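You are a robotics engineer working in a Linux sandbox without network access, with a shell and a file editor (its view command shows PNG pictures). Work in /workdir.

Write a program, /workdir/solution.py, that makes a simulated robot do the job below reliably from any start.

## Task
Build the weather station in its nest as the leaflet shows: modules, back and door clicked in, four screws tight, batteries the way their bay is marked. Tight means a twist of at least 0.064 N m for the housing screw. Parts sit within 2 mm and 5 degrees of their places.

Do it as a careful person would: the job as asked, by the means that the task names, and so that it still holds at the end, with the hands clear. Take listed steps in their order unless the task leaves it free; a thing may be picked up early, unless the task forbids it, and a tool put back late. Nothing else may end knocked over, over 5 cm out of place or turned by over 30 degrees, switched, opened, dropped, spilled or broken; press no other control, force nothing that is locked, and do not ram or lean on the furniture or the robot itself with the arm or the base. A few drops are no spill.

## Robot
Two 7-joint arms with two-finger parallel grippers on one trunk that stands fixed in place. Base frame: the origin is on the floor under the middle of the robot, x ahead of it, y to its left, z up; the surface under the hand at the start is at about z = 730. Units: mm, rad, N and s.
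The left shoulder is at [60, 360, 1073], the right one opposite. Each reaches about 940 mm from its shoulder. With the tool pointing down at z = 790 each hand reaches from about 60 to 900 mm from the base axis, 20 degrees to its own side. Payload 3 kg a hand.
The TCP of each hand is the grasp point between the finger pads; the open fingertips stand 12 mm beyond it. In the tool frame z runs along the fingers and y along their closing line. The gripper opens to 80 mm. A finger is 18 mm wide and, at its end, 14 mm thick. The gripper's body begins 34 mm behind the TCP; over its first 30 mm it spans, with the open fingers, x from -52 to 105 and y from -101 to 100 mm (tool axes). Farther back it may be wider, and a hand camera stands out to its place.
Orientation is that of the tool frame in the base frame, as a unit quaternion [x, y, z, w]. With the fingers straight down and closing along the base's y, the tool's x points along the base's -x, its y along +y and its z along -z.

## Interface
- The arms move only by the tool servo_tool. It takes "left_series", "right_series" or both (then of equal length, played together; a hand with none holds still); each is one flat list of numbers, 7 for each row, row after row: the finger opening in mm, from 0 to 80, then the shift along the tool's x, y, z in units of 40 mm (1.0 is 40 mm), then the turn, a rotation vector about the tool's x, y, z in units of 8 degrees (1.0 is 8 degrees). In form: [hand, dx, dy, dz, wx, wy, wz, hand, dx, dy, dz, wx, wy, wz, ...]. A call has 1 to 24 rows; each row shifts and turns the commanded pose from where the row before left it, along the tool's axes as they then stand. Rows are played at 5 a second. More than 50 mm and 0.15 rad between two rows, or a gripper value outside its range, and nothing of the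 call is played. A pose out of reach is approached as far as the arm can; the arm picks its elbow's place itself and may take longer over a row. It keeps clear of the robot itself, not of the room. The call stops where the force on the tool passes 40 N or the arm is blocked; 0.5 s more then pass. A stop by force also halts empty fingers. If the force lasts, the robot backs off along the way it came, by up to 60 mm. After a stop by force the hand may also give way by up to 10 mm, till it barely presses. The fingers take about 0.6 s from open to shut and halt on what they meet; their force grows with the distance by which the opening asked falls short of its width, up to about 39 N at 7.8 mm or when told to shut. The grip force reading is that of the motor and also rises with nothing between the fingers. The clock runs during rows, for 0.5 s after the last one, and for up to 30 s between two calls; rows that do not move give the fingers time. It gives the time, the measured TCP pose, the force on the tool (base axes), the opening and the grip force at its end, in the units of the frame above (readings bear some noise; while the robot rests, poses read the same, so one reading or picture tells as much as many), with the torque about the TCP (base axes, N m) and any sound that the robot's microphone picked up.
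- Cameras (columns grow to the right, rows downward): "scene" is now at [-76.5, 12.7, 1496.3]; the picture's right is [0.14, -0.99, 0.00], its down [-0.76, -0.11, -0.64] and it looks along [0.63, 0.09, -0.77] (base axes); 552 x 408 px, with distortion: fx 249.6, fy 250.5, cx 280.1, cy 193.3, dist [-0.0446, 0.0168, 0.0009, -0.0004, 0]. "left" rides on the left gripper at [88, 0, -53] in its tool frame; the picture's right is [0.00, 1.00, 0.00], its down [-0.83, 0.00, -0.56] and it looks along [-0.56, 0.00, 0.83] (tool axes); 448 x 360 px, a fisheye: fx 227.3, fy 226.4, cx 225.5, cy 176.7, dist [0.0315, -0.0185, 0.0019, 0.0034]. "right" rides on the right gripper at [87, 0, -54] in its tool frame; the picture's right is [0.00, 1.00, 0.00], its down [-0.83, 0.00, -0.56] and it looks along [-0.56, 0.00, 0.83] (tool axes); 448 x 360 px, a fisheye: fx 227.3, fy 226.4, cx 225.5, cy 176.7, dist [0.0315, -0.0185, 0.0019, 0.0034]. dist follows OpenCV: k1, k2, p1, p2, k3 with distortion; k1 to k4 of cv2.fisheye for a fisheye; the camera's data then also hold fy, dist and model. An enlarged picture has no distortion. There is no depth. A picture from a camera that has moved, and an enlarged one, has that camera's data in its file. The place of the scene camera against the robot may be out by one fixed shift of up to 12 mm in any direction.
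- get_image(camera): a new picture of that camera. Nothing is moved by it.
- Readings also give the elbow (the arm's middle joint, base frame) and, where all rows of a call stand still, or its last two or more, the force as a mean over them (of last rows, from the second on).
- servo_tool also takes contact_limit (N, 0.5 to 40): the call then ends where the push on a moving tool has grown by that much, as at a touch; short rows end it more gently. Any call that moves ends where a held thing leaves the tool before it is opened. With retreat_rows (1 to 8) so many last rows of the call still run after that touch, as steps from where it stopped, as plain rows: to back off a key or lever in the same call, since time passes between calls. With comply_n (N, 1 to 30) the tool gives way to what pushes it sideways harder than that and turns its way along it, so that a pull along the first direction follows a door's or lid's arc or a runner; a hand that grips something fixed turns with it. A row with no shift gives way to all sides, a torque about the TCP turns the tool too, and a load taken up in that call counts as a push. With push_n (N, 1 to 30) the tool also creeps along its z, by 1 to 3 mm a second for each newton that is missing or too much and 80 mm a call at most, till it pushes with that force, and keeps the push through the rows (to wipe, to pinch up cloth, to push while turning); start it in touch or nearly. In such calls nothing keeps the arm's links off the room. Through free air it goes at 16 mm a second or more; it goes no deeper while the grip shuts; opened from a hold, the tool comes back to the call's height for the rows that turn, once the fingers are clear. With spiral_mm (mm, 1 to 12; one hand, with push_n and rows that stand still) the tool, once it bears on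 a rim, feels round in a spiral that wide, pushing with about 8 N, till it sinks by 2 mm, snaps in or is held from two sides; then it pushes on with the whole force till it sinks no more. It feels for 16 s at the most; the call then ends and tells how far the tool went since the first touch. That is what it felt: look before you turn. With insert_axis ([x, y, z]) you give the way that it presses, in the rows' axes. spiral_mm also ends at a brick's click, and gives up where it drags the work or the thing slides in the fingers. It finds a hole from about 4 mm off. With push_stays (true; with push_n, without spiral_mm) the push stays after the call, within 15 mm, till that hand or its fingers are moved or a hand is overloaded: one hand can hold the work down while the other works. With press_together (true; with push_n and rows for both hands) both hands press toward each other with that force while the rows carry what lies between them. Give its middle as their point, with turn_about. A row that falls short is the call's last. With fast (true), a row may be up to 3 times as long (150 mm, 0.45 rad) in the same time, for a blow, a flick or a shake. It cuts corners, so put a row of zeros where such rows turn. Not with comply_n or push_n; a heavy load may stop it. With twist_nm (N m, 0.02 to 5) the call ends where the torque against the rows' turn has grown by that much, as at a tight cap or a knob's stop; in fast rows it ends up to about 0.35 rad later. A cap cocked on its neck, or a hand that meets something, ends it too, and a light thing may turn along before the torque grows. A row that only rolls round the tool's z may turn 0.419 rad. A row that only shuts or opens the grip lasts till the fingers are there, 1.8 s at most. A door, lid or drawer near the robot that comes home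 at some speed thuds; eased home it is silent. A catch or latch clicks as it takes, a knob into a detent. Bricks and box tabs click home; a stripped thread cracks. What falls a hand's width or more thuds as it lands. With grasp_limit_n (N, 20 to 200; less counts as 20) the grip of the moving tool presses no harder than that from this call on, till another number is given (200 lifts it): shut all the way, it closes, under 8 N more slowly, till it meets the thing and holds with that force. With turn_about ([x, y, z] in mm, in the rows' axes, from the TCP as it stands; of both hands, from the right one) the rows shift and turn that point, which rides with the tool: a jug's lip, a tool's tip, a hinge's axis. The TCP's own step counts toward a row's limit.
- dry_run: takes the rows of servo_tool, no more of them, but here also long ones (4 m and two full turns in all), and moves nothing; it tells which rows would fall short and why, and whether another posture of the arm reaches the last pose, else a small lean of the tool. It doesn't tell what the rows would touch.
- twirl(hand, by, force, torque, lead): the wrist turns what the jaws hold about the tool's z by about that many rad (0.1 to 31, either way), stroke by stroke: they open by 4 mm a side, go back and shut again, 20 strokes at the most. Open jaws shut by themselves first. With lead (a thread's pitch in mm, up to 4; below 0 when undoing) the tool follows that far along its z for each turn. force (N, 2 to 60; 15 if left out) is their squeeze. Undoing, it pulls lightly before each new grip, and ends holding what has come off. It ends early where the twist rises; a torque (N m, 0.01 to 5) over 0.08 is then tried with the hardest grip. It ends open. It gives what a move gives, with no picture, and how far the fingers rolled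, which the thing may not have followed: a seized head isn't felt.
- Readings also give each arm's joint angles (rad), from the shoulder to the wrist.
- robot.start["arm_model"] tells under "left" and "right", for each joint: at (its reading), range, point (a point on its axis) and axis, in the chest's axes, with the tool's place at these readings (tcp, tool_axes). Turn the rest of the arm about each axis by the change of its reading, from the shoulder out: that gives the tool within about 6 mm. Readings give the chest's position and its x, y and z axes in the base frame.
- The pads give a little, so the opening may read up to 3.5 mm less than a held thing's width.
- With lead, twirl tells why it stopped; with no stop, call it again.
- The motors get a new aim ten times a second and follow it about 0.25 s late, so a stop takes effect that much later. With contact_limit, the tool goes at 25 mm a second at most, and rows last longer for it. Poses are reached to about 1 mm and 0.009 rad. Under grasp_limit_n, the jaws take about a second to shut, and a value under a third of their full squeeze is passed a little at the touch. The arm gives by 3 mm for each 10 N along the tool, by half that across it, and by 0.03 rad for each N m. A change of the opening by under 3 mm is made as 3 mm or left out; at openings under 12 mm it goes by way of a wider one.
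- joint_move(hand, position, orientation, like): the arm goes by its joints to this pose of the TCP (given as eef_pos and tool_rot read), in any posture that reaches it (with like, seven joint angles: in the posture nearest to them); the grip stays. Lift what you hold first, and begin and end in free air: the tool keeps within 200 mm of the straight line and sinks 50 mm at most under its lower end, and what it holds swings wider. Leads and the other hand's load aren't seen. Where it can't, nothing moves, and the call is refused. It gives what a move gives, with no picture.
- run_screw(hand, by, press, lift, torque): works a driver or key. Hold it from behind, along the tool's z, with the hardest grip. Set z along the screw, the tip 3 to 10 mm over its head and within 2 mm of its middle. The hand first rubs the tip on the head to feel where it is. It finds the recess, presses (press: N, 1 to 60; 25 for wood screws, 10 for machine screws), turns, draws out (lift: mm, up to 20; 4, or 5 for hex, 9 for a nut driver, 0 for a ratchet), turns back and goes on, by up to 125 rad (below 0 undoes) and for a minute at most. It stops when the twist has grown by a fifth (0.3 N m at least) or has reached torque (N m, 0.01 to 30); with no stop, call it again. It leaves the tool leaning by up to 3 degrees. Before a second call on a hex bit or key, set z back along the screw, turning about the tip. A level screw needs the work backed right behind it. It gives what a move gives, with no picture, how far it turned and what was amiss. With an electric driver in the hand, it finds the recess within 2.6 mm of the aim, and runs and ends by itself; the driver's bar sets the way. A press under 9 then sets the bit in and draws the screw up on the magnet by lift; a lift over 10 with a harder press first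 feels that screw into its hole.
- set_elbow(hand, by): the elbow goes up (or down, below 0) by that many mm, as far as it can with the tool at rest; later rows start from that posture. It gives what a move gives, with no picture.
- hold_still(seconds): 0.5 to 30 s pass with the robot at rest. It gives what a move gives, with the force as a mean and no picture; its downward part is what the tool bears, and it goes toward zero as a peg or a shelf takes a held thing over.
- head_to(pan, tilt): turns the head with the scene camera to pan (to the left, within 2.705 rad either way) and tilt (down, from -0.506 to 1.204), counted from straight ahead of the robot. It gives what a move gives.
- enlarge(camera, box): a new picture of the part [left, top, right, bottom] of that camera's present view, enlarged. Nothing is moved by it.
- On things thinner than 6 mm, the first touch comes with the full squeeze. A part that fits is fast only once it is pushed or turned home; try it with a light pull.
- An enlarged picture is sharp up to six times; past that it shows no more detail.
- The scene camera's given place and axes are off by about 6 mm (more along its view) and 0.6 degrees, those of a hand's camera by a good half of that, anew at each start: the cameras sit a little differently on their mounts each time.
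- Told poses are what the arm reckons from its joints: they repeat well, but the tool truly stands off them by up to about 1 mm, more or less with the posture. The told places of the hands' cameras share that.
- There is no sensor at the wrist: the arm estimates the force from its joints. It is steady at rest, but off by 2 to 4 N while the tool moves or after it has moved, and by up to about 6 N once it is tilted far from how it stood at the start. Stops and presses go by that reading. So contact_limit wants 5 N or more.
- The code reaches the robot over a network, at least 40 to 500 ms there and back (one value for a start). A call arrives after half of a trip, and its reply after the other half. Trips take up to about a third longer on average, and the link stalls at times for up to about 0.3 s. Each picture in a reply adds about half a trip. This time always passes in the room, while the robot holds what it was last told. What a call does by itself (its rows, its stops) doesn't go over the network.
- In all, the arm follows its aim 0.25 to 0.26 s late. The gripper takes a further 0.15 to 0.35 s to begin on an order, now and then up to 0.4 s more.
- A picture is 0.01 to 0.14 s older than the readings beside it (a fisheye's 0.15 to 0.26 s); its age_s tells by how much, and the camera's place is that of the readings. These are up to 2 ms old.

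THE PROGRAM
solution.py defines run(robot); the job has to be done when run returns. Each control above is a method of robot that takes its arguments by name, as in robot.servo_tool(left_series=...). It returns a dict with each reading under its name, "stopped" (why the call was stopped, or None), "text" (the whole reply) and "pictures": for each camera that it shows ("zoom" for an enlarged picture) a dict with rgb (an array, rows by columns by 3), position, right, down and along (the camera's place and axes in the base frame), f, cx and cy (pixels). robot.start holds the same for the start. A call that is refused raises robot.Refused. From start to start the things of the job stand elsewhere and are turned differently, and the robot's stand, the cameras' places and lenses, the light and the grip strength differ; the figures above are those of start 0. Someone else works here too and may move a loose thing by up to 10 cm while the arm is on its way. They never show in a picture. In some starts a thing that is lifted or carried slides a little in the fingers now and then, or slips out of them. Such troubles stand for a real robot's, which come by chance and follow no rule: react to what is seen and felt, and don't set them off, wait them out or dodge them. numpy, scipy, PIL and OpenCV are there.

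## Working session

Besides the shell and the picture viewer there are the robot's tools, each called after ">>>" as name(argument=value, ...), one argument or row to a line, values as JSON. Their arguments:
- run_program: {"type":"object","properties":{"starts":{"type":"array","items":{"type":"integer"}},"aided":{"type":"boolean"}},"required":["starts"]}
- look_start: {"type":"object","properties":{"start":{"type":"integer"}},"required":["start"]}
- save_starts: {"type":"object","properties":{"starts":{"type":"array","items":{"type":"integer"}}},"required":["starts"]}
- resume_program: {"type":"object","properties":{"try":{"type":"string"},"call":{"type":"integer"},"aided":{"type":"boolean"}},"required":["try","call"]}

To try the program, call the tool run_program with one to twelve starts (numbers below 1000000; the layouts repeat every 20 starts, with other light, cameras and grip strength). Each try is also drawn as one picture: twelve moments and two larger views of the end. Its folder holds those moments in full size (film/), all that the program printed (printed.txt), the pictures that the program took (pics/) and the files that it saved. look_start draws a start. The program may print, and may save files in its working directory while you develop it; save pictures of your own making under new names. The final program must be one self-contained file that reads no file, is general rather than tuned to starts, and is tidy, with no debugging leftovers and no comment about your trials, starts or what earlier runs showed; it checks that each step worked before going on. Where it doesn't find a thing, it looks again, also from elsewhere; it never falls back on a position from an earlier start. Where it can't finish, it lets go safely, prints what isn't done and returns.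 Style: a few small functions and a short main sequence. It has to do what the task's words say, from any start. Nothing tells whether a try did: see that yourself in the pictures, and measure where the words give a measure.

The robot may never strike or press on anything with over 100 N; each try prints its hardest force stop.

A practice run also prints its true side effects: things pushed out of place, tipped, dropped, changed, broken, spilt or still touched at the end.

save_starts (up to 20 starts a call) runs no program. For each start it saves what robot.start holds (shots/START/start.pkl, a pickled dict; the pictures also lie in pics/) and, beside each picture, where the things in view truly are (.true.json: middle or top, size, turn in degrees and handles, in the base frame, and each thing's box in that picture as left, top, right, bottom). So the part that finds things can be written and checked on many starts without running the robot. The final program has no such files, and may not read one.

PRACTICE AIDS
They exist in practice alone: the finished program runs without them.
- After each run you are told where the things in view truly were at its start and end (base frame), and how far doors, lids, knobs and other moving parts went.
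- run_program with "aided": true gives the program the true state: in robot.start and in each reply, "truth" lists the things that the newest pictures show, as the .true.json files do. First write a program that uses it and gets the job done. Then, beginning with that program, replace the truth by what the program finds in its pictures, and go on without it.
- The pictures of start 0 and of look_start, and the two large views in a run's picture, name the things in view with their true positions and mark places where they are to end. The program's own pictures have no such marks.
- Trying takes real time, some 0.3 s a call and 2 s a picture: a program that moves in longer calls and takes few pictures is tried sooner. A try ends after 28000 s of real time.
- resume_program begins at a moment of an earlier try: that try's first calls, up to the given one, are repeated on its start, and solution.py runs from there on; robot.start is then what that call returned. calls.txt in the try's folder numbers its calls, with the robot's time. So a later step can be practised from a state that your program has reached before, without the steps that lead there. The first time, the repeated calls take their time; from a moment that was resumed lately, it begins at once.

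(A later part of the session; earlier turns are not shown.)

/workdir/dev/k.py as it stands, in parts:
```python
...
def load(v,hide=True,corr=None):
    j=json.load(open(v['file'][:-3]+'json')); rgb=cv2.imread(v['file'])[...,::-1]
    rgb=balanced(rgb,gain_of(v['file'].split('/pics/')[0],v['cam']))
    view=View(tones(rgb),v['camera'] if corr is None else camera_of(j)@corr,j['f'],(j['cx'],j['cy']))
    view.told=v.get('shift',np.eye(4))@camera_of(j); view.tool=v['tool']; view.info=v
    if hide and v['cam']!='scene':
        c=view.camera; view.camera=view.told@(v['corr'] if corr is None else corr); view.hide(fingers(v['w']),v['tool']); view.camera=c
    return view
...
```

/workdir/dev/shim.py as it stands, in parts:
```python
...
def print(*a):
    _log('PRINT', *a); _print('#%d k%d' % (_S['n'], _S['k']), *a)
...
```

```bash
cd /workdir && cat src/h_*.py; cat dev/shim.py; cat build.py; cat dev/ed.py
```

```text
# ------------------------------------------------- the job

def free_hands(cell):
    """Lifts the hands from the work, and lays down whatever they hold."""
    for arm in cell.arms:
        if arm.load and not arm.holds():
            let_go(arm)
        arm.rise()
    for arm in cell.arms:
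        if arm.load:
            lay_aside(arm)


def persist(cell, step, *arguments):
    """Does a step, and begins it anew when something goes wrong."""
    for _ in range(12):
        try:
            free_hands(cell)
            result, cell.wary = step(cell, *arguments), False
            return result
        except Trouble as trouble:
            print(f"Trying again: {trouble}.")
    raise Lost("it went wrong again and again")


def mount(cell, seat):
    part, goal = seat.part, cell.station @ seat.base.pose @ seat.pose
    way = choose(cell, part, [goal])
    arm, yaw = way.placer, yaw_of(planned_tool(way.placer, way, goal))
    goal = locate(arm, seat, yaw)
    fetch(way)
    (slant_in if part is battery else insert)(arm, goal)
    arm.release()
    cell.last_seen[part.name] = Sighting(part.shape, goal, score=part is not screw)
    if part is screw:
        thread(arm, goal)
    elif seat.press is None:
        check_seated(arm, part, goal, yaw)
    elif not cell.clicked:
        click_home(arm, goal @ inv(seat.pose) @ seat.press)
    cell.seated.append((part, seat.base.pose @ seat.pose))
    del cell.last_seen[part.name], cell.first_taken[part.name]


def drive(arm, seat, aside):
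    """Sets the bit on a screw and turns it; gives why that ended, if it did before all turns were made.

    The dark bit is first measured beside the station, where the bench is bright."""
    beside = arm.cell.station @ at(-85, seat.pose[1, 3])
    yaw = arm.easy_yaw(beside) + 30
    hover(arm, beside[:3, 3], yaw)
    if not arm.check_load([(0, 0, 5)]) or norm(arm.load.pose[:2, 3]) > 12 or arm.load.slip[2, 3] > 10:
        raise Trouble("the screwdriver has slid in the fingers")
    over_head = apply(locate(arm, seat, yaw), (0, 0, 16 + 7))
    arm.lower(hand_at(over_head, yaw) @ at(*aside) @ at(*-arm.load.pose[:3, 3]), 3)
    return arm.cell.call("run_screw", hand=arm.name, by=15, press=10, lift=4, torque=0.08)["stopped"]


def tighten(arm, seat):
    """Drives a screw till the twist rises; where the bit misses its recess, the aim is shifted a little."""
    aims = [(0, 0), (0, 0), (-1.5, 0), (1.5, 0), (0, 0)]
    for _ in range(10):
        stopped = drive(arm, seat, aims[0])
        if "twist has grown" in str(stopped):
            return
        aims = aims[bool(stopped):]
        if not aims:
            break
    raise Trouble("a screw does not come tight")


def tighten_all(cell, loose):
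    """Tightens those of the loose screws that one hand reaches."""
    goals = [cell.station @ seat.base.pose @ seat.pose @ at(z=20) for seat in loose]
    way = choose(cell, driver, goals)
    fetch(way)
    for seat, goal in list(zip(loose, goals)):
        if way.placer.reaches(planned_tool(way.placer, way, goal)):
            tighten(way.placer, seat)
            loose[:] = [other for other in loose if other is not seat]


def return_driver(cell):
    """Sees to it that the screwdriver lies where it lay at first."""
    ends = [(0, 0, 0), (0, 0, 200)]
    for _ in range(3):
        way = choose(cell, driver, [cell.station @ at(z=50)])
        if norm(apply(way.pose, ends) - apply(cell.first_taken[driver.name].pose, ends), axis=1).max() < 25:
            return
        take(way)
        put_back(way.arm)
    raise Trouble("the screwdriver is not in its place")


def battery_seats(cell):
    """Reads the bay's marks: the plus end of each cell goes where its picture is copper."""
    bay = cell.station @ IN_BACK.pose @ at(0, BAY_Y, 7)
    arm = min(cell.arms, key=lambda arm: arm.stretch(bay @ DOWN))
    hover(arm, bay[:3, 3], -90 * arm.side, 40, at(x=-75))
    view = arm.look(bay[:3, 3], 40)
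    seats = []
    for x in BAY_X:
        ends = [apply(bay, [(x + dx, end * y, 0) for dx in range(-4, 5) for y in range(8, 20)]) for end in (-1, 1)]
        copper = [np.nanmean(view.sample(view.project(end)[None])[..., 2]) for end in ends]
        if not abs(copper[0] - copper[1]) > 0.1:
            raise Trouble("the marks in the bay can't be read")
        pose = at(x, BAY_Y, 14.5) @ turn(z=180 * np.argmax(copper)) @ turn(x=90)
        seats.append(Seat(battery, IN_BACK, pose, hand_at((x - 2 * np.sign(x), BAY_Y, 21.5), 0)))
    return seats


def find_station(cell):
    persist(cell, get_bearings)


def fit_housing(cell):
    for seat in HOUSING_SEATS:
        persist(cell, mount, seat)


def fit_screws(cell):
    persist(cell, find, driver)
    for seat in SCREW_SEATS:
        persist(cell, mount, seat)
    loose = list(SCREW_SEATS)
    while loose:
        persist(cell, tighten_all, loose)
    persist(cell, return_driver)


def fit_batteries(cell):
    for seat in persist(cell, battery_seats) + [DOOR_SEAT]:
        persist(cell, mount, seat)


def run(robot):
    cell = Cell(robot)
    stages = [("finding the station", find_station), ("the inner parts and the back", fit_housing),
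              ("the screws", fit_screws), ("the batteries and the door", fit_batteries)]
    try:
        while stages:
            stages[0][1](cell)
            stages.pop(0)
        print("The weather station is built.")
    except (Trouble, Lost, robot.Refused) as reason:
        print(f"Stopped, because {reason}. Not done: {'; '.join(name for name, _ in stages)}.")
    try:
        free_hands(cell)
        cell.park()
    except (Trouble, robot.Refused) as reason:
        print(f"The hands are not parked, because {reason}.")


# ================= development shim (not part of the final program) =================
import time as _time, pickle as _pickle, traceback as _tb
np.set_printoptions(precision=1, suppress=True, linewidth=200)
_S = dict(n=0, t=0.0, truth=[], log=None, cell=None, k=0)
_NAMES = {id(v): k for k, v in globals().items() if k in
          'FRONT NEST GLASS BACKLIGHT SPEAKER BOARD PRESSURE RADIO KEYS BACK SCREW BATTERY DOOR DRIVER RACKED'.split()}
_TRUE = dict(FRONT='front housing', NEST='front housing', GLASS='display glass', BACKLIGHT='backlight panel', SPEAKER='speaker', BOARD='main board', PRESSURE='pressure module',
             RADIO='radio module', KEYS='key block', BACK='back housing', SCREW='housing screw', BATTERY='copper battery', DOOR='battery door', DRIVER='screwdriver', RACKED='housing screw', SCREW_HEAD='housing screw')
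def _log(*a):
    if _S['log'] is None: _S['log'] = open('log.txt', 'w')
    _S['log'].write('#%d %.0fs ' % (_S['n'], _S['t']) + ' '.join(str(x) for x in a) + '\n'); _S['log'].flush()
def _ps(T):
    l, y = lean_and_yaw(T); return '%s lean%s yaw%.1f' % (T[:3, 3], l[:2], y)
def _ts(T):
    l, y = lean_and_yaw(T @ DOWN); return '%s lean%s yaw%.0f' % (T[:3, 3], l[:2], y)
class _Robot:
    def __init__(s, r): s.r, s.Refused, s.start = r, r.Refused, r.start
    def __getattr__(s, name):
        def f(**k):
            _S['n'] += 1
            if _S['t'] > CAP: raise SystemError('dev cap')
            rep = getattr(s.r, name)(**k)
            _S['t'] = rep.get('time', _S['t'])
            if rep.get('truth') and rep.get('pictures'): _S['truth'] = rep['truth']
            extra = [l for l in rep['text'].split('\n') if not l.startswith(('left_', 'right_', 'time', 'chest', 'head'))]
            if name not in ('enlarge', 'get_image') and (name != 'servo_tool' or 'push_n' in k or 'twist_nm' in k or any('joints allow' not in l and 'stops so far' not in l for l in extra)):
                h = k.get('hand') or ('left' if 'left_series' in k else 'right')
                _log('   ', name, h, k.get('push_n', ''), rep.get(h + '_eef_pos'), 'F', rep.get(h + '_contact_force'), 'T', rep.get(h + '_wrist_torque'), ' | '.join(l for l in extra if 'joints allow' not in l)[:300])
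            return rep
        return f
def _rgb(view):
    L, a, b = np.moveaxis(np.nan_to_num(view.image, nan=-1), -1, 0); rg = L + b / 3
    return np.clip((np.exp(np.dstack([rg - b, rg - a / 2, rg + a / 2])) - .1) * 255, 0, 255).astype(np.uint8)
def _overlay(views, shape, pose, tag):
    ims = []
    for view in views:
        im = (255 * (_rgb(view) / 255.) ** .7).astype(np.uint8)
        for u in view.project(apply(pose, outline_points(view,shape,pose,4*view.grain_at(apply(pose,corners_of(shape))))[0])): cv2.circle(im, tuple(np.int32(u * 16)), 8, (0, 0, 255), -1, cv2.LINE_AA, 4)
        for u in find_edges(view, shape, pose, .8).found: cv2.circle(im, tuple(np.int32(u * 16)), 6, (0, 255, 0), -1, cv2.LINE_AA, 4)
        ims.append(cv2.resize(im, (int(im.shape[1] * 448 / im.shape[0]), 448)))
    cv2.imwrite('f%04d_%s.jpg' % (_S['n'], tag), np.hstack(ims), [cv2.IMWRITE_JPEG_QUALITY, 85])
def _truth(name, point):
    c = [t for t in _S['truth'] if _TRUE[name] in t['name'] and 'rest' not in t['name']]
    if not c: return ''
    t = min(c, key=lambda t: norm(np.array(t['centre']) - point))
    return 'TRUE d=%s yaw%s tilt%s' % (point - t['centre'], t['yaw'], t['tilt'])
def _wrap(name, post, owner=None):
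    old = getattr(owner, name) if owner else globals()[name]
    def new(*a, **k):
        r = old(*a, **k)
        try: post(r, *a, **k)
        except Exception: _log('shim error', _tb.format_exc()[-300:])
        return r
    if owner: setattr(owner, name, new)
    else: globals()[name] = new
import sys as _sys
def _keep(who, name, views, guess, r, more=None):
    with open('keep.pkl', 'ab') as f: _pickle.dump(dict(n=_S['n'], k=_S['k'], who=who, name=name, views=[dict(v.info, camera=v.camera) for v in views], guess=guess, result=r, more=more, truth=_S['truth']), f)
def _looked(v, cam, points, margin): v.info = dict(n=_S['n'], cam=cam.name, tool=cam.shift @ cam.carrier(), corr=cam.correction, shift=cam.shift, mount=cam.mount, w=_S['cell'].reply.get(cam.name + '_opening'))
_wrap('look', _looked, Camera)
_wrap('call', lambda r, cell, *a, **k: _S.update(cell=cell), Cell)
def _fit(r, views, shape, guess, freedom, *a, **k):
    who = _sys._getframe(2).f_code.co_name; name = _NAMES[id(shape)]
    if who == 'sightings': return
    if who == 'best_fit': _log('      try q%.2f' % r[1], _ps(r[0])); return
    if who == 'identify': return
    if isinstance(guess, list): guess = guess[0]
    m = middle_of(shape, r[0]); d = m - middle_of(shape, guess)
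    if who == 'check_load':
        _log('  fit', who, name, 'q%.2f' % r[1], 'moved', d, rotvec(r[0] @ inv(guess)))
    else: _log('  fit', who, name, 'q%.2f' % r[1], 'moved', d, rotvec(r[0] @ inv(guess)), _ps(r[0]), _truth(name, m))
    _overlay(views, shape, r[0], who + '_' + name)
    _keep(who, name, views, guess, r, freedom)
_wrap('fit', _fit)
_wrap('best_fit', _fit)
def _ident(r, views, guess, eye):
    name = _NAMES[id(r.shape)]; _keep('identify', name, views, guess.pose, (r.pose, r.score), eye)
    _log('  identify', views[0].info['cam'], name, 's%.2f q%.2f' % (guess.score, r.score), _ps(r.pose), _truth(name, r.middle)); _overlay(views, r.shape, r.pose, 'identify_' + name)
_wrap('identify', _ident)
def _matches(r, cell, view, part, spot, reach):
    r = likeliest(r, 4); _keep('matches', _NAMES[id(part.shape)], [view], spot, [(m.score, m.pose) for m in r])
    s = ' '.join('%.2f%s' % (m.score, m.middle[:2].round()) for m in r)
    if _sys._getframe(2).f_code.co_name == 'find': _log('  hand matches', s)
    elif r and r[0].score > .15: _log('     head matches', s)
_wrap('sightings', _matches)
def _cal(r, nest, st):
    _log('calibrate', r[0][:3, 3], rotvec(r[0]).round(2).tolist(), _ps(r[1]), _truth('NEST', apply(r[1], (0, 0, 16))))
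_wrap('feel_level', lambda r, *a: _log('level', r))
_wrap('calibrate', _cal)
_wrap('lower', lambda r, arm, goal, start, up=UP: _log('  lower', arm.name, 'left %.1f' % r, 'err', (arm.pose - goal)[:3, 3], rotvec(arm.pose @ inv(goal)), _ts(arm.pose), 'F', arm.cell.reply[arm.name + '_contact_force']), Arm)
_wrap('travel', lambda r, arm, goal: abs(arm.cell.reply[arm.name + '_joint angles'][2]) > 1.5 and _log('  POSTURE', arm.name, _ts(arm.pose), arm.cell.reply[arm.name + '_joint angles'], arm.cell.reply[arm.name + '_elbow']), Arm)
_wrap('close_on', lambda r, arm, part, grip, pose: _log('  gripped', arm.name, part.name, grip.role, 'w', arm.width, 'slip', arm.load.slip[:3, 3], rotvec(arm.load.slip)), Arm)
_wrap('check_load', lambda r, arm, *d: _log('    slip', arm.load.slip[:3, 3], rotvec(arm.load.slip), 'w', arm.width, _truth(_NAMES[id(arm.load.part.shape)], middle_of(arm.load.part.shape, arm.pose @ arm.load.pose))), Arm)
_wrap('roll', lambda r, arm, a, s: a > 0 and abs(arm.reading('wrist_torque')[2]) > .45 and _log('      roll', round(a), 'yaw %.0f' % yaw_of(arm.pose), 'w', arm.width, arm.reading('wrist_torque'), arm.reading('joint angles')), Arm)
def _drove(r, arm, seat, aside):
    tip = inv(arm.cell.station @ seat.base.pose @ seat.pose @ at(z=16)) @ arm.pose @ arm.load.pose
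    yaw = arm.easy_yaw(arm.cell.station @ at(-85, seat.pose[1, 3])) + 30
    T = [t for t in _S['truth'] if 'housing screw' in t['name'] and 'rest' not in t['name']]
    g = (arm.cell.station @ seat.base.pose @ seat.pose)[:3, 3]
    _log('  DROVE', seat.pose[:2, 3], 'aside', aside, 'tip in tool axes', tip[:3, 3] @ hand_at((0, 0, 0), yaw)[:3, :3], r, 'true', min(T, key=lambda t: norm(t['centre'] - g))['centre'] if T else '')
_wrap('drive', _drove)
_take, _mount, _Cell, _run, _persist = take, mount, Cell, run, persist
def take(way):
    _log(' TAKE', way.part.name, way.grip.role, way.arm.name, 'pitch', way.pitch, 'placer', way.placer and way.placer.name, 'twist %.0f stretch %.0f open %.0f' % (way.arm.twist(way.tool), way.arm.stretch(way.tool), way.grip.opening))
    return _take(way)
def mount(cell, seat):
    k = _S['k']
    if k < SKIP:
        cell.seated.append((seat.part, seat.base.pose @ seat.pose)); _S['k'] += 1; return
    if k >= STOP: raise Lost('dev stop')
    _log('MOUNT', k, seat.part.name, 'state', repr([T.round(6).tolist() for T in [cell.station] + [T for c in (cell.head, cell.arms[0].camera, cell.arms[1].camera) for T in (c.shift, c.correction, c.mount)]]))
    _mount(cell, seat); _S['k'] += 1
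_print = print
def print(*a):
    _log('PRINT', *a); _print('#%d k%d' % (_S['n'], _S['k']), *a)
if STATE:
    def get_bearings(cell):
        cell.station, *R = map(np.array, STATE)
        for k, c in enumerate((cell.head, cell.arms[0].camera, cell.arms[1].camera)): c.shift, c.correction, c.mount = R[3 * k:3 * k + 3]
def run(robot):
    t = _time.time()
    try: _run(_Robot(robot))
    except SystemError: print('dev cap')
    except Exception: print(_tb.format_exc()[-900:])
    print('real %.0f s, cpu %.0f s, sim %.0f s' % (_time.time() - t, _time.process_time(), _S['t']))
"""build.py [dev [key=value ...]]"""
import glob, sys
text = "\n\n".join(open(f).read().rstrip("\n") + "\n" for f in sorted(glob.glob("/workdir/src/*.py")))
if len(sys.argv) > 1:
    o = dict(SKIP=0, STOP=99, KEEP=0, CAP=3600, STATE=None, FROM=None, EXTRA=None)
    o.update(a.split("=", 1) for a in sys.argv[2:])
    if o["FROM"]:
        line = [l for l in open(f"/workdir/runs/{o['FROM']}/log.txt") if f" MOUNT {o['SKIP']} " in l][0]
        o["STATE"] = line.split(" state ")[1].strip(); print("resume at call", line.split()[0])
    text += "\n" + "".join(f"{k} = {o[k]}\n" for k in ("SKIP", "STOP", "KEEP", "STATE", "CAP")) + open("/workdir/dev/shim.py").read()
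    if o["EXTRA"]: text += open(o["EXTRA"]).read()
open("/workdir/solution.py", "w").write(text)
compile(text, "solution.py", "exec"); print(len(text.splitlines()), "lines")
def sub(f,a,b,n=1):
    f='/workdir/'+f; s=open(f).read(); assert s.count(a)>=1,(f,a); open(f,'w').write(s.replace(a,b) if n==0 else s.replace(a,b,n))
def between(f,a,b,new):
    f='/workdir/'+f; s=open(f).read(); i=s.index(a); j=s.index(b,i+1) if b else len(s); open(f,'w').write(s[:i]+new+s[j:])
```

```bash
cd /workdir && cp -r src src_bak3 && cat dev/k.py && echo ------- && cat dev/t1.py && echo ------- && cat dev/t2.py && echo ------- && cat dev/t3.py && echo ------- && cat dev/idset.py && cat dev/lg.sh && ls runs | tail -30
```

```text
from scipy.optimize import least_squares
import sys,glob,pickle,json,os
for _f in sorted(glob.glob('/workdir/src/[a-h]_*.py')): exec(compile(open(_f).read(),_f,'exec'))
np.set_printoptions(precision=2,suppress=True,linewidth=190)
def records(run):
    R=[]
    with open(f'/workdir/runs/{run}/keep.pkl','rb') as f:
        while True:
            try: R.append(pickle.load(f))
            except Exception: break
    calls=[int(l.split()[0]) for l in open(f'/workdir/runs/{run}/calls.txt') if 'enlarge' in l]
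    pics=sorted(glob.glob(f'/workdir/runs/{run}/pics/*_zoom.png'),key=lambda p:int(os.path.basename(p).split('_')[0]))
    m=dict(zip(calls,pics))
    for r in R:
        r['run']=run
        for v in r['views']: v['file']=m.get(v['n'])
    return R
import functools
@functools.lru_cache(None)
def gain_of(run,cam):
    rgb=cv2.imread(sorted(glob.glob(f'{run}/pics/*_{cam}.png'),key=lambda p:int(os.path.basename(p).split('_')[0]))[-1])[...,::-1]
    return balance(rgb)
def load(v,hide=True,corr=None):
    j=json.load(open(v['file'][:-3]+'json')); rgb=cv2.imread(v['file'])[...,::-1]
    rgb=balanced(rgb,gain_of(v['file'].split('/pics/')[0],v['cam']))
    view=View(tones(rgb),v['camera'] if corr is None else camera_of(j)@corr,j['f'],(j['cx'],j['cy']))
    view.told=v.get('shift',np.eye(4))@camera_of(j); view.tool=v['tool']; view.info=v
    if hide and v['cam']!='scene':
        c=view.camera; view.camera=view.told@(v['corr'] if corr is None else corr); view.hide(fingers(v['w']),v['tool']); view.camera=c
    return view
def rgb_of(view):
    L,a,b=np.moveaxis(np.nan_to_num(view.image,nan=-1),-1,0); rg=L+b/3
    return np.clip((np.exp(np.dstack([rg-b,rg-a/2,rg+a/2]))-.1)*255,0,255).astype(np.uint8)
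def overlay(view,shape=None,pose=None,reach=.8,size=448,gamma=.7,text=''):
    im=(255*(rgb_of(view)/255.)**gamma).astype(np.uint8); k=size/im.shape[0]; im=cv2.resize(im,None,fx=k,fy=k,interpolation=cv2.INTER_CUBIC)
    if shape is not None:
        pts=outline_points(view,shape,pose,4*view.grain_at(apply(pose,corners_of(shape))))[0]
        for u in view.project(apply(pose,pts)): cv2.circle(im,tuple(np.int32(((u+.5)*k-.5)*16)),10,(0,0,255),-1,cv2.LINE_AA,4)
        if reach:
            for u in find_edges(view,shape,pose,reach).found: cv2.circle(im,tuple(np.int32(((u+.5)*k-.5)*16)),8,(0,255,0),-1,cv2.LINE_AA,4)
    cv2.putText(im,text,(3,14),0,.45,(0,0,0),3); cv2.putText(im,text,(3,14),0,.45,(255,255,255),1)
    return im
def sheet(ims,cols,out='/workdir/dev/m.png'):
    h=max(i.shape[0] for i in ims); w=max(i.shape[1] for i in ims)
    ims=[np.pad(i,((0,h-i.shape[0]),(0,w-i.shape[1]),(0,0))) for i in ims]
    ims+= [ims[0]*0]*(-len(ims)%cols)
    cv2.imwrite(out,np.vstack([np.hstack(ims[i:i+cols]) for i in range(0,len(ims),cols)]))
def mk(e,D=np.eye(4),hide=True):
    p=e['pic']; v=View(tones(p['rgb']),camera_of(p)@D,p['f'],(p['cx'],p['cy']))
    if hide: v.hide(fingers(e['w']),e['pose'])
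    return v
-------
# offline: choice of way for the crowded screws
exec(open('/workdir/dev/k.py').read())
import time
class FakeArm(Arm):
    def __init__(s,cell,name,side): s.cell,s.name,s.side=cell,name,side; s.shoulder=np.array([60,360*side,1073]); s.jaws=30; s.load=None
class C: pass
ims=[]
for run,part,ns in (('052_start207',screw,None),('052_start209',screw,None),('052_start205',pressure,None),('052_start217',glass,None),('052_start203',screw,None),('052_start210',screw,None)):
    R=records(run); last=None; done=[]
    for r in R:
        if r['who']=='locate' and r['name']=='FRONT': station=r['result'][0]
        if r['who']=='matches': last=r
        if r['who']=='identify' and r['name'] in {'screw':('SCREW','RACKED'),'pressure module':('PRESSURE',),'display glass':('GLASS',)}[part.name] and r['result'][1]>.4:
            seen=Sighting(globals()[r['name']],r['result'][0])
            if any(norm(seen.middle-d)<5 for d in done) or r['k']==0 and not done and done.append(seen.middle) is None: continue
            done.append(seen.middle)
            cell=C(); cell.station=station; cell.blocked=[]; cell.arms=[FakeArm(cell,'left',1),FakeArm(cell,'right',-1)]
            views=[load(v) for v in last['views']+r['views']]; show=load(r['views'][0])
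            for v in views: v.hide(seen.shape,seen.pose)
            t=time.time(); goal=station@at(0,0,23); ways=list(ways_to_take(cell,part,seen,goal)); e=[effort(w,views,[goal]) for w in ways]; w=ways[int(np.argmin(e))]
            d=min([x for x,ww in zip(e,ways) if ww.placer] or [99])
            im=overlay(show,size=300,text='%s %d %s %.1f d%.1f'%(run[-3:],r['n'],w.grip.role,min(e),d)); k=300/show.image.shape[0]
            for s in(-1,1): cv2.polylines(im,[np.int32(show.project(apply(w.tool,[(x,s*(w.grip.opening/2+y),TIP) for x,y in((-9,0),(9,0),(9,14),(-9,14))]))*k)],True,(0,0,255))
            ims.append(im); print(run,r['n'],len(ways),'%.1fs'%(time.time()-t))
sheet(ims,6)
-------
exec(open('/workdir/dev/idset.py').read())
def stats(views, shape, pose):
    px={}
    for view in views:
        colours=np.array([s.colour for s in shape]+[''])[view.draw(shape,pose)[0]]
        for c in set(s.colour for s in shape)-{'mirror'}:
            m=(colours==c)&np.isfinite(view.image[...,0]); px.setdefault(c,[]).append(view.image[m])
    out={}
    for c,p in px.items():
        p=np.vstack(p)
        if len(p)>30: out[c]=(len(p),np.mean(likeness(p,c)>bareness(p,'mat','wood')),np.mean(likeness(p,c)>.1),np.mean(likeness(p,c)))
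    return out
R=[]
for r in idset('05[0-7]*'):
    if r['result'][1]<.36 or r['name'] in ('SCREW','RACKED'): continue
    R.append((r['name'],r['run'],r['n'],r['err'],r['result'][1],stats([load(v) for v in r['views']],r['shape'],r['result'][0])))
pickle.dump(R,open('/workdir/dev/t2.pkl','wb'))
-------
import pickle,numpy as np
R=pickle.load(open('/workdir/dev/t2.pkl','rb'))
for name in sorted(set(r[0] for r in R)):
  for lab,f in (('pos',lambda e:e<6),('near',lambda e:6<=e<25),('neg',lambda e:e>=25)):
    S=[r for r in R if r[0]==name and f(r[3])]
    if not S: continue
    cols=sorted(set(c for r in S for c in r[5]))
    s=''
    for c in cols:
        a=np.array([r[5][c][1:] for r in S if c in r[5]])
        s+=' %s A%s B%s'%(c,np.percentile(a[:,0],[0,10,50,100]).round(2),np.percentile(a[:,1],[0,10,50,100]).round(2))
    print(name,lab,len(S),'q',np.percentile([r[4] for r in S],[0,10,50,100]).round(2),s)
-------
exec(open('/workdir/dev/k.py').read())
TR = dict(GLASS='display glass', BACKLIGHT='backlight panel', SPEAKER='speaker', BOARD='main board', PRESSURE='pressure module',
             RADIO='radio module', KEYS='key block', BACK='back housing', SCREW='housing screw', BATTERY='copper battery', DOOR='battery door', DRIVER='screwdriver', RACKED='housing screw')
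def idset(pat):
    for d in sorted(glob.glob('/workdir/runs/'+pat)):
        if not os.path.exists(d+'/keep.pkl'): continue
        for r in records(os.path.basename(d)):
            if r['who']!='identify' or not all(v['file'] for v in r['views']): continue
            shape=globals()[r['name']]; m=middle_of(shape,r['result'][0])
            T=[t for t in r['truth'] if TR[r['name']] in t['name'] and 'rest' not in t['name']]
            r['err']=min([norm(np.array(t['centre'])-m) for t in T]+[999]); r['shape']=shape
            yield r
#!/bin/bash
# lg.sh RUN FROM TO : log lines between two call numbers
grep -v "try q\|head matches" /workdir/runs/$1/log.txt | sed 's/ state .*//' | awk -v a=${2:-0} -v b=${3:-99999} '{n=substr($1,2)+0; if(n>=a&&n<=b)print}' | cut -c1-${4:-200}
053_start203
053_start207
053_start209
053_start210
053_start211
053_start219
054_start203
054_start207
054_start209
054_start210
054_start211
054_start214
054_start216
054_start217
054_start218
054_start219
055_start214
056_start214
057_start300
057_start301
057_start302
057_start303
057_start304
057_start305
057_start306
057_start307
057_start308
057_start309
057_start310
057_start311
```

```bash
cd /workdir && python3 - <<'E'
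import pickle,numpy as np
R=pickle.load(open('/workdir/dev/t2.pkl','rb'))
print(len(R))
for r in R:
    if r[0]=='BATTERY' and (r[3]>6 or r[4]<.6): print(r[1],r[2],'err%.0f q%.2f'%(r[3],r[4]),{c:np.round(v,2).tolist() for c,v in r[5].items()})
print()
for r in R:
    if r[0]!='BATTERY' and (r[3]>12 and r[4]>.45 or r[3]<6 and r[4]<.55): print(r[0],r[1],r[2],'err%.0f q%.2f'%(r[3],r[4]),{c:np.round(v,2).tolist() for c,v in r[5].items()})
E
```

```text
751
053_start211 983 err2 q0.42 {'black': [17878.0, 0.92, 0.86, 0.7], 'copper': [6401.0, 0.92, 0.89, 0.4]}
053_start211 1051 err1 q0.60 {'black': [17536.0, 0.96, 0.69, 0.5], 'copper': [7069.0, 0.97, 0.82, 0.34]}
054_start209 1208 err13 q0.60 {'black': [17082.0, 1.0, 0.86, 0.79], 'copper': [12017.0, 0.98, 0.51, 0.17]}
054_start209 1235 err12 q0.62 {'black': [6957.0, 1.0, 0.83, 0.75], 'copper': [5136.0, 0.99, 0.58, 0.19]}
054_start209 1235 err7 q0.68 {'black': [6040.0, 1.0, 0.83, 0.72], 'copper': [5123.0, 1.0, 0.33, 0.11]}
054_start214 902 err9 q0.56 {'black': [17635.0, 1.0, 0.87, 0.8], 'copper': [7108.0, 1.0, 0.47, 0.2]}
054_start214 902 err5 q0.43 {'black': [18360.0, 1.0, 0.83, 0.75], 'copper': [6633.0, 0.99, 0.72, 0.3]}
054_start214 930 err36 q0.40 {'black': [17194.0, 1.0, 0.78, 0.48], 'copper': [6337.0, 1.0, 0.25, 0.08]}
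054_start214 934 err58 q0.36 {'black': [8167.0, 1.0, 0.68, 0.51], 'copper': [7053.0, 1.0, 0.43, 0.18]}
054_start214 938 err56 q0.37 {'black': [14449.0, 1.0, 0.63, 0.47], 'copper': [9630.0, 0.98, 0.38, 0.17]}
054_start214 938 err59 q0.37 {'black': [13011.0, 1.0, 0.61, 0.47], 'copper': [9303.0, 0.98, 0.39, 0.17]}
054_start214 955 err472 q0.42 {'black': [17616.0, 0.99, 0.97, 0.58], 'copper': [7888.0, 0.59, 0.93, 0.36]}
054_start214 959 err457 q0.38 {'black': [14957.0, 1.0, 0.89, 0.52], 'copper': [7510.0, 0.21, 0.94, 0.38]}
054_start214 963 err366 q0.37 {'black': [12390.0, 0.72, 0.28, 0.08], 'copper': [8262.0, 0.68, 0.49, 0.13]}
054_start214 969 err21 q0.48 {'black': [13707.0, 0.99, 0.78, 0.65], 'copper': [14569.0, 0.99, 0.69, 0.29]}
054_start214 973 err32 q0.39 {'black': [10003.0, 1.0, 0.74, 0.6], 'copper': [12254.0, 0.99, 0.49, 0.17]}
054_start214 973 err24 q0.40 {'black': [17797.0, 0.99, 0.81, 0.64], 'copper': [15790.0, 0.98, 0.65, 0.23]}
054_start214 977 err23 q0.40 {'black': [10443.0, 0.99, 0.94, 0.69], 'copper': [10423.0, 0.99, 0.65, 0.24]}
054_start214 987 err24 q0.39 {'black': [10716.0, 1.0, 0.94, 0.71], 'copper': [10216.0, 0.99, 0.65, 0.23]}
054_start214 991 err28 q0.42 {'black': [17707.0, 1.0, 0.82, 0.62], 'copper': [11599.0, 0.99, 0.63, 0.24]}
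054_start214 997 err17 q0.40 {'black': [16696.0, 0.99, 0.89, 0.77], 'copper': [6683.0, 0.99, 0.37, 0.13]}
054_start214 1001 err139 q0.43 {'black': [8867.0, 0.94, 0.58, 0.47], 'copper': [1384.0, 0.81, 0.0, 0.0]}
054_start214 1005 err35 q0.45 {'black': [12699.0, 0.97, 0.86, 0.65], 'copper': [10220.0, 1.0, 0.0, 0.01]}
054_start214 1011 err9 q0.55 {'black': [11276.0, 1.0, 0.81, 0.74], 'copper': [1937.0, 0.99, 0.79, 0.36]}
054_start214 1037 err24 q0.40 {'black': [17765.0, 1.0, 0.85, 0.67], 'copper': [15790.0, 0.99, 0.65, 0.24]}
054_start214 1041 err7 q0.49 {'black': [16839.0, 1.0, 0.84, 0.76], 'copper': [3719.0, 0.99, 0.77, 0.3]}
054_start214 1045 err32 q0.43 {'black': [12703.0, 0.99, 0.8, 0.63], 'copper': [3727.0, 0.98, 0.6, 0.25]}
054_start214 1045 err24 q0.36 {'black': [10274.0, 0.99, 0.93, 0.67], 'copper': [10302.0, 0.98, 0.63, 0.22]}
054_start214 1062 err472 q0.42 {'black': [17464.0, 0.99, 0.97, 0.57], 'copper': [7840.0, 0.58, 0.93, 0.36]}
054_start214 1066 err458 q0.39 {'black': [14956.0, 1.0, 0.89, 0.52], 'copper': [7494.0, 0.19, 0.94, 0.38]}
054_start214 1076 err22 q0.42 {'black': [15073.0, 0.96, 0.73, 0.57], 'copper': [15435.0, 0.99, 0.67, 0.28]}
054_start214 1080 err24 q0.37 {'black': [18611.0, 0.99, 0.82, 0.66], 'copper': [16338.0, 0.98, 0.67, 0.25]}
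054_start214 1084 err44 q0.38 {'black': [6818.0, 0.99, 0.84, 0.6], 'copper': [6018.0, 0.99, 0.45, 0.19]}
054_start214 1090 err36 q0.45 {'black': [17195.0, 1.0, 0.78, 0.49], 'copper': [6186.0, 1.0, 0.24, 0.08]}
054_start214 1090 err22 q0.50 {'black': [13425.0, 0.99, 0.77, 0.63], 'copper': [14324.0, 0.99, 0.65, 0.27]}
054_start214 1103 err22 q0.40 {'black': [13818.0, 0.97, 0.69, 0.59], 'copper': [17653.0, 0.99, 0.59, 0.27]}
054_start214 1103 err33 q0.41 {'black': [17710.0, 1.0, 0.79, 0.46], 'copper': [6360.0, 1.0, 0.16, 0.07]}
054_start214 1103 err21 q0.41 {'black': [14214.0, 0.98, 0.71, 0.61], 'copper': [16674.0, 0.99, 0.62, 0.29]}
054_start214 1111 err3 q0.49 {'black': [15965.0, 1.0, 0.84, 0.74], 'copper': [6825.0, 0.99, 0.79, 0.34]}
054_start214 1129 err458 q0.39 {'black': [14935.0, 0.99, 0.86, 0.51], 'copper': [7465.0, 0.19, 0.94, 0.38]}
054_start214 1133 err472 q0.40 {'black': [17702.0, 0.99, 0.97, 0.56], 'copper': [7922.0, 0.49, 0.93, 0.34]}
054_start214 1137 err367 q0.39 {'black': [10599.0, 0.58, 0.21, 0.06], 'copper': [7795.0, 0.84, 0.27, 0.07]}
054_start214 1147 err25 q0.42 {'black': [17434.0, 0.97, 0.83, 0.59], 'copper': [16734.0, 0.99, 0.65, 0.24]}
054_start214 1151 err25 q0.37 {'black': [10057.0, 0.99, 0.94, 0.63], 'copper': [10480.0, 0.99, 0.65, 0.26]}
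054_start214 1157 err32 q0.46 {'black': [17523.0, 1.0, 0.73, 0.45], 'copper': [7460.0, 1.0, 0.25, 0.09]}
054_start214 1157 err21 q0.45 {'black': [14843.0, 0.99, 0.68, 0.58], 'copper': [18655.0, 0.99, 0.57, 0.24]}
054_start214 1161 err25 q0.37 {'black': [11390.0, 0.97, 0.93, 0.67], 'copper': [9785.0, 0.99, 0.64, 0.25]}
054_start214 1165 err28 q0.39 {'black': [15794.0, 0.99, 0.9, 0.61], 'copper': [13474.0, 0.99, 0.57, 0.22]}
054_start214 1171 err20 q0.39 {'black': [16071.0, 0.99, 0.91, 0.82], 'copper': [7727.0, 0.99, 0.21, 0.1]}
054_start214 1179 err142 q0.41 {'black': [17597.0, 0.53, 0.53, 0.44], 'copper': [5204.0, 0.2, 0.0, 0.0]}
054_start214 1185 err16 q0.44 {'black': [18351.0, 1.0, 0.89, 0.84], 'copper': [4108.0, 1.0, 0.08, 0.04]}
054_start214 1193 err16 q0.40 {'black': [12928.0, 0.99, 0.85, 0.77], 'copper': [2600.0, 1.0, 0.12, 0.04]}
054_start214 1200 err209 q0.54 {'black': [16764.0, 0.99, 0.14, 0.07], 'copper': [4922.0, 0.66, 0.4, 0.11]}
054_start214 1240 err230 q0.38 {'black': [11672.0, 0.97, 0.27, 0.07], 'copper': [6893.0, 0.86, 0.48, 0.2]}
054_start214 1269 err25 q0.41 {'black': [10105.0, 0.99, 0.94, 0.6], 'copper': [10556.0, 0.98, 0.62, 0.24]}
054_start214 1269 err24 q0.38 {'black': [12515.0, 0.95, 0.9, 0.59], 'copper': [10582.0, 0.99, 0.63, 0.25]}
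054_start214 1273 err25 q0.38 {'black': [16618.0, 0.98, 0.88, 0.61], 'copper': [15940.0, 0.99, 0.64, 0.25]}
054_start214 1283 err25 q0.40 {'black': [10320.0, 0.98, 0.94, 0.64], 'copper': [10346.0, 0.99, 0.64, 0.25]}
054_start214 1283 err25 q0.38 {'black': [9732.0, 1.0, 0.95, 0.64], 'copper': [10502.0, 0.99, 0.62, 0.25]}
054_start214 1287 err4 q0.45 {'black': [10890.0, 1.0, 0.87, 0.75], 'copper': [4074.0, 0.99, 0.78, 0.33]}
054_start214 1287 err6 q0.45 {'black': [11328.0, 1.0, 0.84, 0.72], 'copper': [4096.0, 0.99, 0.78, 0.33]}
054_start214 1293 err458 q0.37 {'black': [14898.0, 0.99, 0.86, 0.5], 'copper': [7431.0, 0.18, 0.95, 0.37]}
054_start214 1297 err476 q0.39 {'black': [10512.0, 0.95, 0.95, 0.84], 'copper': [1220.0, 0.13, 0.88, 0.26]}
054_start214 1307 err21 q0.38 {'black': [15321.0, 0.99, 0.94, 0.84], 'copper': [8087.0, 1.0, 0.18, 0.09]}
054_start214 1315 err143 q0.41 {'black': [17470.0, 0.53, 0.52, 0.43], 'copper': [5081.0, 0.15, 0.0, 0.0]}
054_start218 724 err32 q0.37 {'black': [14027.0, 0.64, 0.38, 0.27], 'copper': [8973.0, 0.41, 0.39, 0.14]}
054_start218 724 err31 q0.42 {'black': [13863.0, 0.68, 0.38, 0.23], 'copper': [8884.0, 0.41, 0.38, 0.14]}
054_start218 728 err130 q0.39 {'black': [14548.0, 0.92, 0.19, 0.07], 'copper': [3485.0, 0.78, 0.46, 0.13]}
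057_start301 1428 err78 q0.50 {'black': [17643.0, 0.43, 0.29, 0.22], 'copper': [6200.0, 0.46, 0.4, 0.18]}
057_start309 1502 err449 q0.42 {'black': [18868.0, 0.94, 0.82, 0.47], 'copper': [7704.0, 0.09, 0.98, 0.35]}
057_start309 1510 err462 q0.42 {'black': [23576.0, 0.93, 0.89, 0.44], 'copper': [10927.0, 0.25, 1.0, 0.31]}
057_start311 1323 err3 q0.40 {'black': [15737.0, 0.9, 0.81, 0.57], 'copper': [6244.0, 0.93, 0.89, 0.48]}
057_start311 1334 err450 q0.37 {'black': [15724.0, 1.0, 0.98, 0.58], 'copper': [7905.0, 0.6, 0.95, 0.44]}
057_start311 1338 err465 q0.41 {'black': [18159.0, 1.0, 0.97, 0.6], 'copper': [8096.0, 0.82, 0.92, 0.39]}
057_start311 1348 err450 q0.40 {'black': [15603.0, 1.0, 0.98, 0.57], 'copper': [7951.0, 0.57, 0.93, 0.44]}
057_start311 1352 err466 q0.37 {'black': [17349.0, 1.0, 0.97, 0.61], 'copper': [7808.0, 0.85, 0.91, 0.39]}
057_start311 1377 err2 q0.50 {'black': [15161.0, 0.94, 0.81, 0.6], 'copper': [6662.0, 0.93, 0.91, 0.47]}
057_start311 1383 err300 q0.46 {'copper': [1307.0, 0.75, 0.15, 0.06]}
057_start311 1392 err463 q0.58 {'black': [18247.0, 0.98, 0.97, 0.63], 'copper': [8071.0, 0.9, 0.91, 0.36]}
057_start311 1418 err466 q0.38 {'black': [16581.0, 1.0, 0.98, 0.61], 'copper': [8946.0, 0.74, 0.91, 0.45]}
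057_start311 1422 err480 q0.50 {'black': [9652.0, 0.98, 0.98, 0.66], 'copper': [6580.0, 0.74, 0.99, 0.43]}
057_start311 1447 err485 q0.50 {'black': [9620.0, 0.98, 0.98, 0.68], 'copper': [4511.0, 0.66, 1.0, 0.45]}
057_start311 1447 err484 q0.58 {'black': [9728.0, 0.98, 0.97, 0.68], 'copper': [4527.0, 0.65, 1.0, 0.45]}
057_start311 1472 err488 q0.44 {'black': [8860.0, 0.98, 0.97, 0.66], 'copper': [3852.0, 0.49, 1.0, 0.42]}
057_start311 1472 err488 q0.54 {'black': [8808.0, 0.99, 0.98, 0.66], 'copper': [3891.0, 0.49, 1.0, 0.42]}
057_start311 1486 err489 q0.51 {'black': [18741.0, 0.97, 0.9, 0.42], 'copper': [7334.0, 0.36, 0.92, 0.39]}
057_start311 1546 err3 q0.43 {'black': [15734.0, 0.92, 0.8, 0.58], 'copper': [6382.0, 0.94, 0.9, 0.46]}
057_start311 1557 err20 q0.44 {'black': [16997.0, 0.99, 0.92, 0.81], 'copper': [7960.0, 1.0, 0.16, 0.09]}
057_start311 1561 err40 q0.46 {'black': [15605.0, 0.95, 0.8, 0.69], 'copper': [8431.0, 1.0, 0.17, 0.14]}
057_start311 1571 err20 q0.46 {'black': [16669.0, 0.99, 0.91, 0.8], 'copper': [7937.0, 0.99, 0.16, 0.09]}
057_start311 1585 err28 q0.46 {'black': [11341.0, 0.99, 0.88, 0.78], 'copper': [6347.0, 1.0, 0.0, 0.01]}
057_start311 1593 err150 q0.43 {'black': [19581.0, 0.53, 0.52, 0.4], 'copper': [5385.0, 0.24, 0.0, 0.0]}
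057_start311 1599 err21 q0.39 {'black': [18652.0, 0.96, 0.88, 0.72], 'copper': [7741.0, 1.0, 0.27, 0.16]}
057_start311 1599 err31 q0.63 {'black': [31509.0, 0.85, 0.64, 0.52], 'copper': [8446.0, 1.0, 0.01, 0.02]}
057_start311 1624 err31 q0.47 {'black': [15805.0, 0.92, 0.78, 0.62], 'copper': [5204.0, 1.0, 0.02, 0.02]}
057_start311 1624 err26 q0.51 {'black': [12089.0, 1.0, 0.97, 0.88], 'copper': [5867.0, 1.0, 0.31, 0.16]}
057_start311 1637 err25 q0.39 {'black': [16617.0, 1.0, 0.92, 0.77], 'copper': [7570.0, 1.0, 0.36, 0.25]}
057_start311 1641 err21 q0.42 {'black': [10794.0, 1.0, 0.94, 0.86], 'copper': [4992.0, 0.99, 0.13, 0.07]}
057_start311 1662 err2 q0.49 {'black': [15085.0, 0.93, 0.8, 0.57], 'copper': [6543.0, 0.95, 0.9, 0.48]}
057_start311 1666 err129 q0.38 {'black': [9895.0, 0.99, 0.06, 0.04], 'copper': [6487.0, 0.69, 0.51, 0.21]}
057_start311 1687 err20 q0.43 {'black': [11028.0, 1.0, 0.93, 0.84], 'copper': [5215.0, 1.0, 0.13, 0.06]}
057_start311 1701 err28 q0.45 {'black': [11291.0, 0.99, 0.88, 0.78], 'copper': [6228.0, 1.0, 0.0, 0.01]}
057_start311 1709 err32 q0.46 {'black': [16491.0, 0.99, 0.88, 0.72], 'copper': [10747.0, 1.0, 0.0, 0.01]}
057_start311 1715 err29 q0.45 {'black': [16566.0, 0.95, 0.86, 0.47], 'copper': [6919.0, 1.0, 0.05, 0.04]}
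057_start311 1719 err38 q0.41 {'black': [14069.0, 0.98, 0.81, 0.53], 'copper': [5461.0, 0.99, 0.0, 0.02]}
057_start311 1755 err51 q0.36 {'black': [9711.0, 1.0, 0.92, 0.8], 'copper': [5373.0, 0.72, 0.0, 0.01]}
057_start311 1772 err2 q0.48 {'black': [15028.0, 0.94, 0.81, 0.6], 'copper': [6588.0, 0.94, 0.89, 0.44]}

DRIVER 052_start210 1208 err3 q0.52 {'black': [2412.0, 0.98, 0.99, 0.85], 'steel': [11884.0, 0.79, 0.73, 0.4], 'grey': [76653.0, 0.95, 0.92, 0.45], 'yellow': [20262.0, 0.91, 0.78, 0.39]}
DRIVER 052_start210 1404 err2 q0.50 {'black': [2459.0, 0.95, 0.95, 0.83], 'steel': [11751.0, 0.8, 0.75, 0.44], 'grey': [77249.0, 0.95, 0.92, 0.5], 'yellow': [20181.0, 0.91, 0.81, 0.44]}
DRIVER 052_start210 1616 err3 q0.52 {'black': [2526.0, 0.95, 0.95, 0.85], 'steel': [12459.0, 0.81, 0.75, 0.4], 'grey': [78412.0, 0.95, 0.92, 0.52], 'yellow': [17892.0, 0.92, 0.79, 0.44]}
DRIVER 052_start210 1873 err3 q0.52 {'black': [2491.0, 0.94, 0.95, 0.82], 'steel': [12602.0, 0.82, 0.76, 0.44], 'grey': [77041.0, 0.96, 0.93, 0.47], 'yellow': [17603.0, 0.92, 0.77, 0.38]}
DRIVER 052_start219 1244 err2 q0.51 {'black': [2504.0, 0.95, 0.93, 0.83], 'steel': [12773.0, 0.83, 0.8, 0.55], 'grey': [79333.0, 0.95, 0.92, 0.47], 'yellow': [21324.0, 0.91, 0.85, 0.46]}
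DRIVER 052_start219 1485 err3 q0.43 {'black': [2376.0, 0.94, 0.93, 0.84], 'steel': [11470.0, 0.83, 0.78, 0.53], 'grey': [80109.0, 0.94, 0.92, 0.49], 'yellow': [27748.0, 0.91, 0.88, 0.52]}
DRIVER 052_start219 1523 err3 q0.49 {'black': [2612.0, 0.99, 0.99, 0.96], 'steel': [13197.0, 0.84, 0.8, 0.55], 'grey': [80224.0, 0.94, 0.9, 0.56], 'yellow': [21017.0, 0.89, 0.8, 0.48]}
DRIVER 052_start219 1719 err3 q0.46 {'black': [2515.0, 0.99, 1.0, 0.95], 'steel': [12836.0, 0.84, 0.8, 0.54], 'grey': [81440.0, 0.94, 0.91, 0.56], 'yellow': [22015.0, 0.89, 0.81, 0.49]}
DRIVER 052_start219 1891 err3 q0.47 {'black': [2581.0, 0.99, 1.0, 0.96], 'steel': [12979.0, 0.84, 0.81, 0.55], 'grey': [81438.0, 0.94, 0.91, 0.58], 'yellow': [21285.0, 0.89, 0.81, 0.51]}
DRIVER 052_start219 2033 err2 q0.44 {'black': [2420.0, 0.99, 0.99, 0.95], 'steel': [11832.0, 0.84, 0.8, 0.53], 'grey': [77014.0, 0.93, 0.9, 0.53], 'yellow': [23740.0, 0.89, 0.83, 0.49]}
DRIVER 052_start219 2244 err2 q0.51 {'black': [2509.0, 0.99, 0.99, 0.95], 'steel': [12564.0, 0.85, 0.81, 0.54], 'grey': [81801.0, 0.93, 0.9, 0.55], 'yellow': [23052.0, 0.89, 0.82, 0.49]}
DRIVER 052_start219 2413 err3 q0.47 {'black': [2490.0, 0.99, 0.99, 0.95], 'steel': [12832.0, 0.84, 0.8, 0.53], 'grey': [80969.0, 0.94, 0.91, 0.6], 'yellow': [22797.0, 0.89, 0.82, 0.52]}
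DRIVER 052_start219 2576 err3 q0.47 {'black': [2499.0, 0.98, 0.99, 0.93], 'steel': [12867.0, 0.84, 0.81, 0.6], 'grey': [82074.0, 0.94, 0.91, 0.58], 'yellow': [22258.0, 0.89, 0.82, 0.51]}
PRESSURE 057_start300 484 err18 q0.47 {'black': [7556.0, 0.58, 0.27, 0.15], 'steel': [36.0, 0.0, 0.0, 0.0], 'red': [1170.0, 0.83, 0.76, 0.5]}
PRESSURE 057_start301 598 err4 q0.45 {'black': [2394.0, 0.85, 0.77, 0.42], 'steel': [923.0, 0.72, 0.18, 0.07], 'red': [5233.0, 0.6, 0.16, 0.09]}
KEYS 057_start303 407 err5 q0.44 {'orange': [22332.0, 0.99, 0.66, 0.44]}
KEYS 057_start303 407 err5 q0.52 {'orange': [23670.0, 1.0, 0.7, 0.45]}
KEYS 057_start303 530 err92 q0.59 {'orange': [19472.0, 0.44, 0.43, 0.3]}
KEYS 057_start303 530 err92 q0.61 {'orange': [20307.0, 0.43, 0.41, 0.28]}
KEYS 057_start303 547 err6 q0.50 {'orange': [25362.0, 0.73, 0.69, 0.43]}
RADIO 057_start304 529 err5 q0.51 {'black': [18819.0, 0.95, 0.26, 0.15], 'blue': [380.0, 0.8, 0.24, 0.09]}
PRESSURE 057_start304 595 err4 q0.48 {'black': [4381.0, 0.94, 0.21, 0.11], 'steel': [214.0, 0.24, 0.0, 0.0], 'red': [1738.0, 0.84, 0.77, 0.43]}
KEYS 057_start305 406 err28 q0.51 {'orange': [36064.0, 0.8, 0.23, 0.11]}
KEYS 057_start305 406 err6 q0.47 {'orange': [22681.0, 0.99, 0.66, 0.34]}
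PRESSURE 057_start305 734 err16 q0.46 {'black': [6475.0, 0.65, 0.28, 0.14], 'red': [921.0, 0.89, 0.83, 0.5]}
KEYS 057_start307 446 err23 q0.45 {'orange': [20386.0, 0.74, 0.7, 0.44]}
PRESSURE 057_start308 596 err4 q0.45 {'black': [2138.0, 0.69, 0.71, 0.43], 'steel': [934.0, 1.0, 0.46, 0.1], 'red': [5187.0, 0.54, 0.13, 0.08]}
KEYS 057_start309 419 err25 q0.47 {'orange': [33944.0, 0.83, 0.24, 0.17]}
KEYS 057_start309 419 err12 q0.51 {'orange': [18314.0, 1.0, 0.76, 0.52]}
```

```bash
cd /workdir && cat dev/ims.py && python3 dev/ims.py 057_start311 1323 1377 1392 1447 1599 1334
```

```text
import cv2,sys,glob,numpy as np
run=sys.argv[1]; I=[]
for p in sys.argv[2:]:
    if p.startswith('s='): sc=float(p[2:]); continue
    for f in sorted(glob.glob(f'/workdir/runs/{run}/'+(p if '.' in p else f'f{int(p):04d}_*.jpg'))): I.append(cv2.imread(f)); print(f.split('/')[-1])
W=1792; rows=[[]]
for i in I:
    if sum(j.shape[1] for j in rows[-1])+i.shape[1]>W and rows[-1]: rows.append([])
    rows[-1].append(i)
R=[]
for r in rows:
    h=max(i.shape[0] for i in r); R.append(np.hstack([np.pad(i,((0,h-i.shape[0]),(0,0),(0,0))) for i in r]))
w=max(i.shape[1] for i in R); im=np.vstack([np.pad(i,((0,0),(0,w-i.shape[1]),(0,0))) for i in R])
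sc=globals().get('sc',.75); cv2.imwrite('/workdir/dev/m.png',cv2.resize(im,None,fx=sc,fy=sc,interpolation=cv2.INTER_AREA))
f1323_identify_BATTERY.jpg
f1377_identify_BATTERY.jpg
f1392_identify_BATTERY.jpg
f1447_identify_BATTERY.jpg
f1599_identify_BATTERY.jpg
f1334_identify_BATTERY.jpg
```

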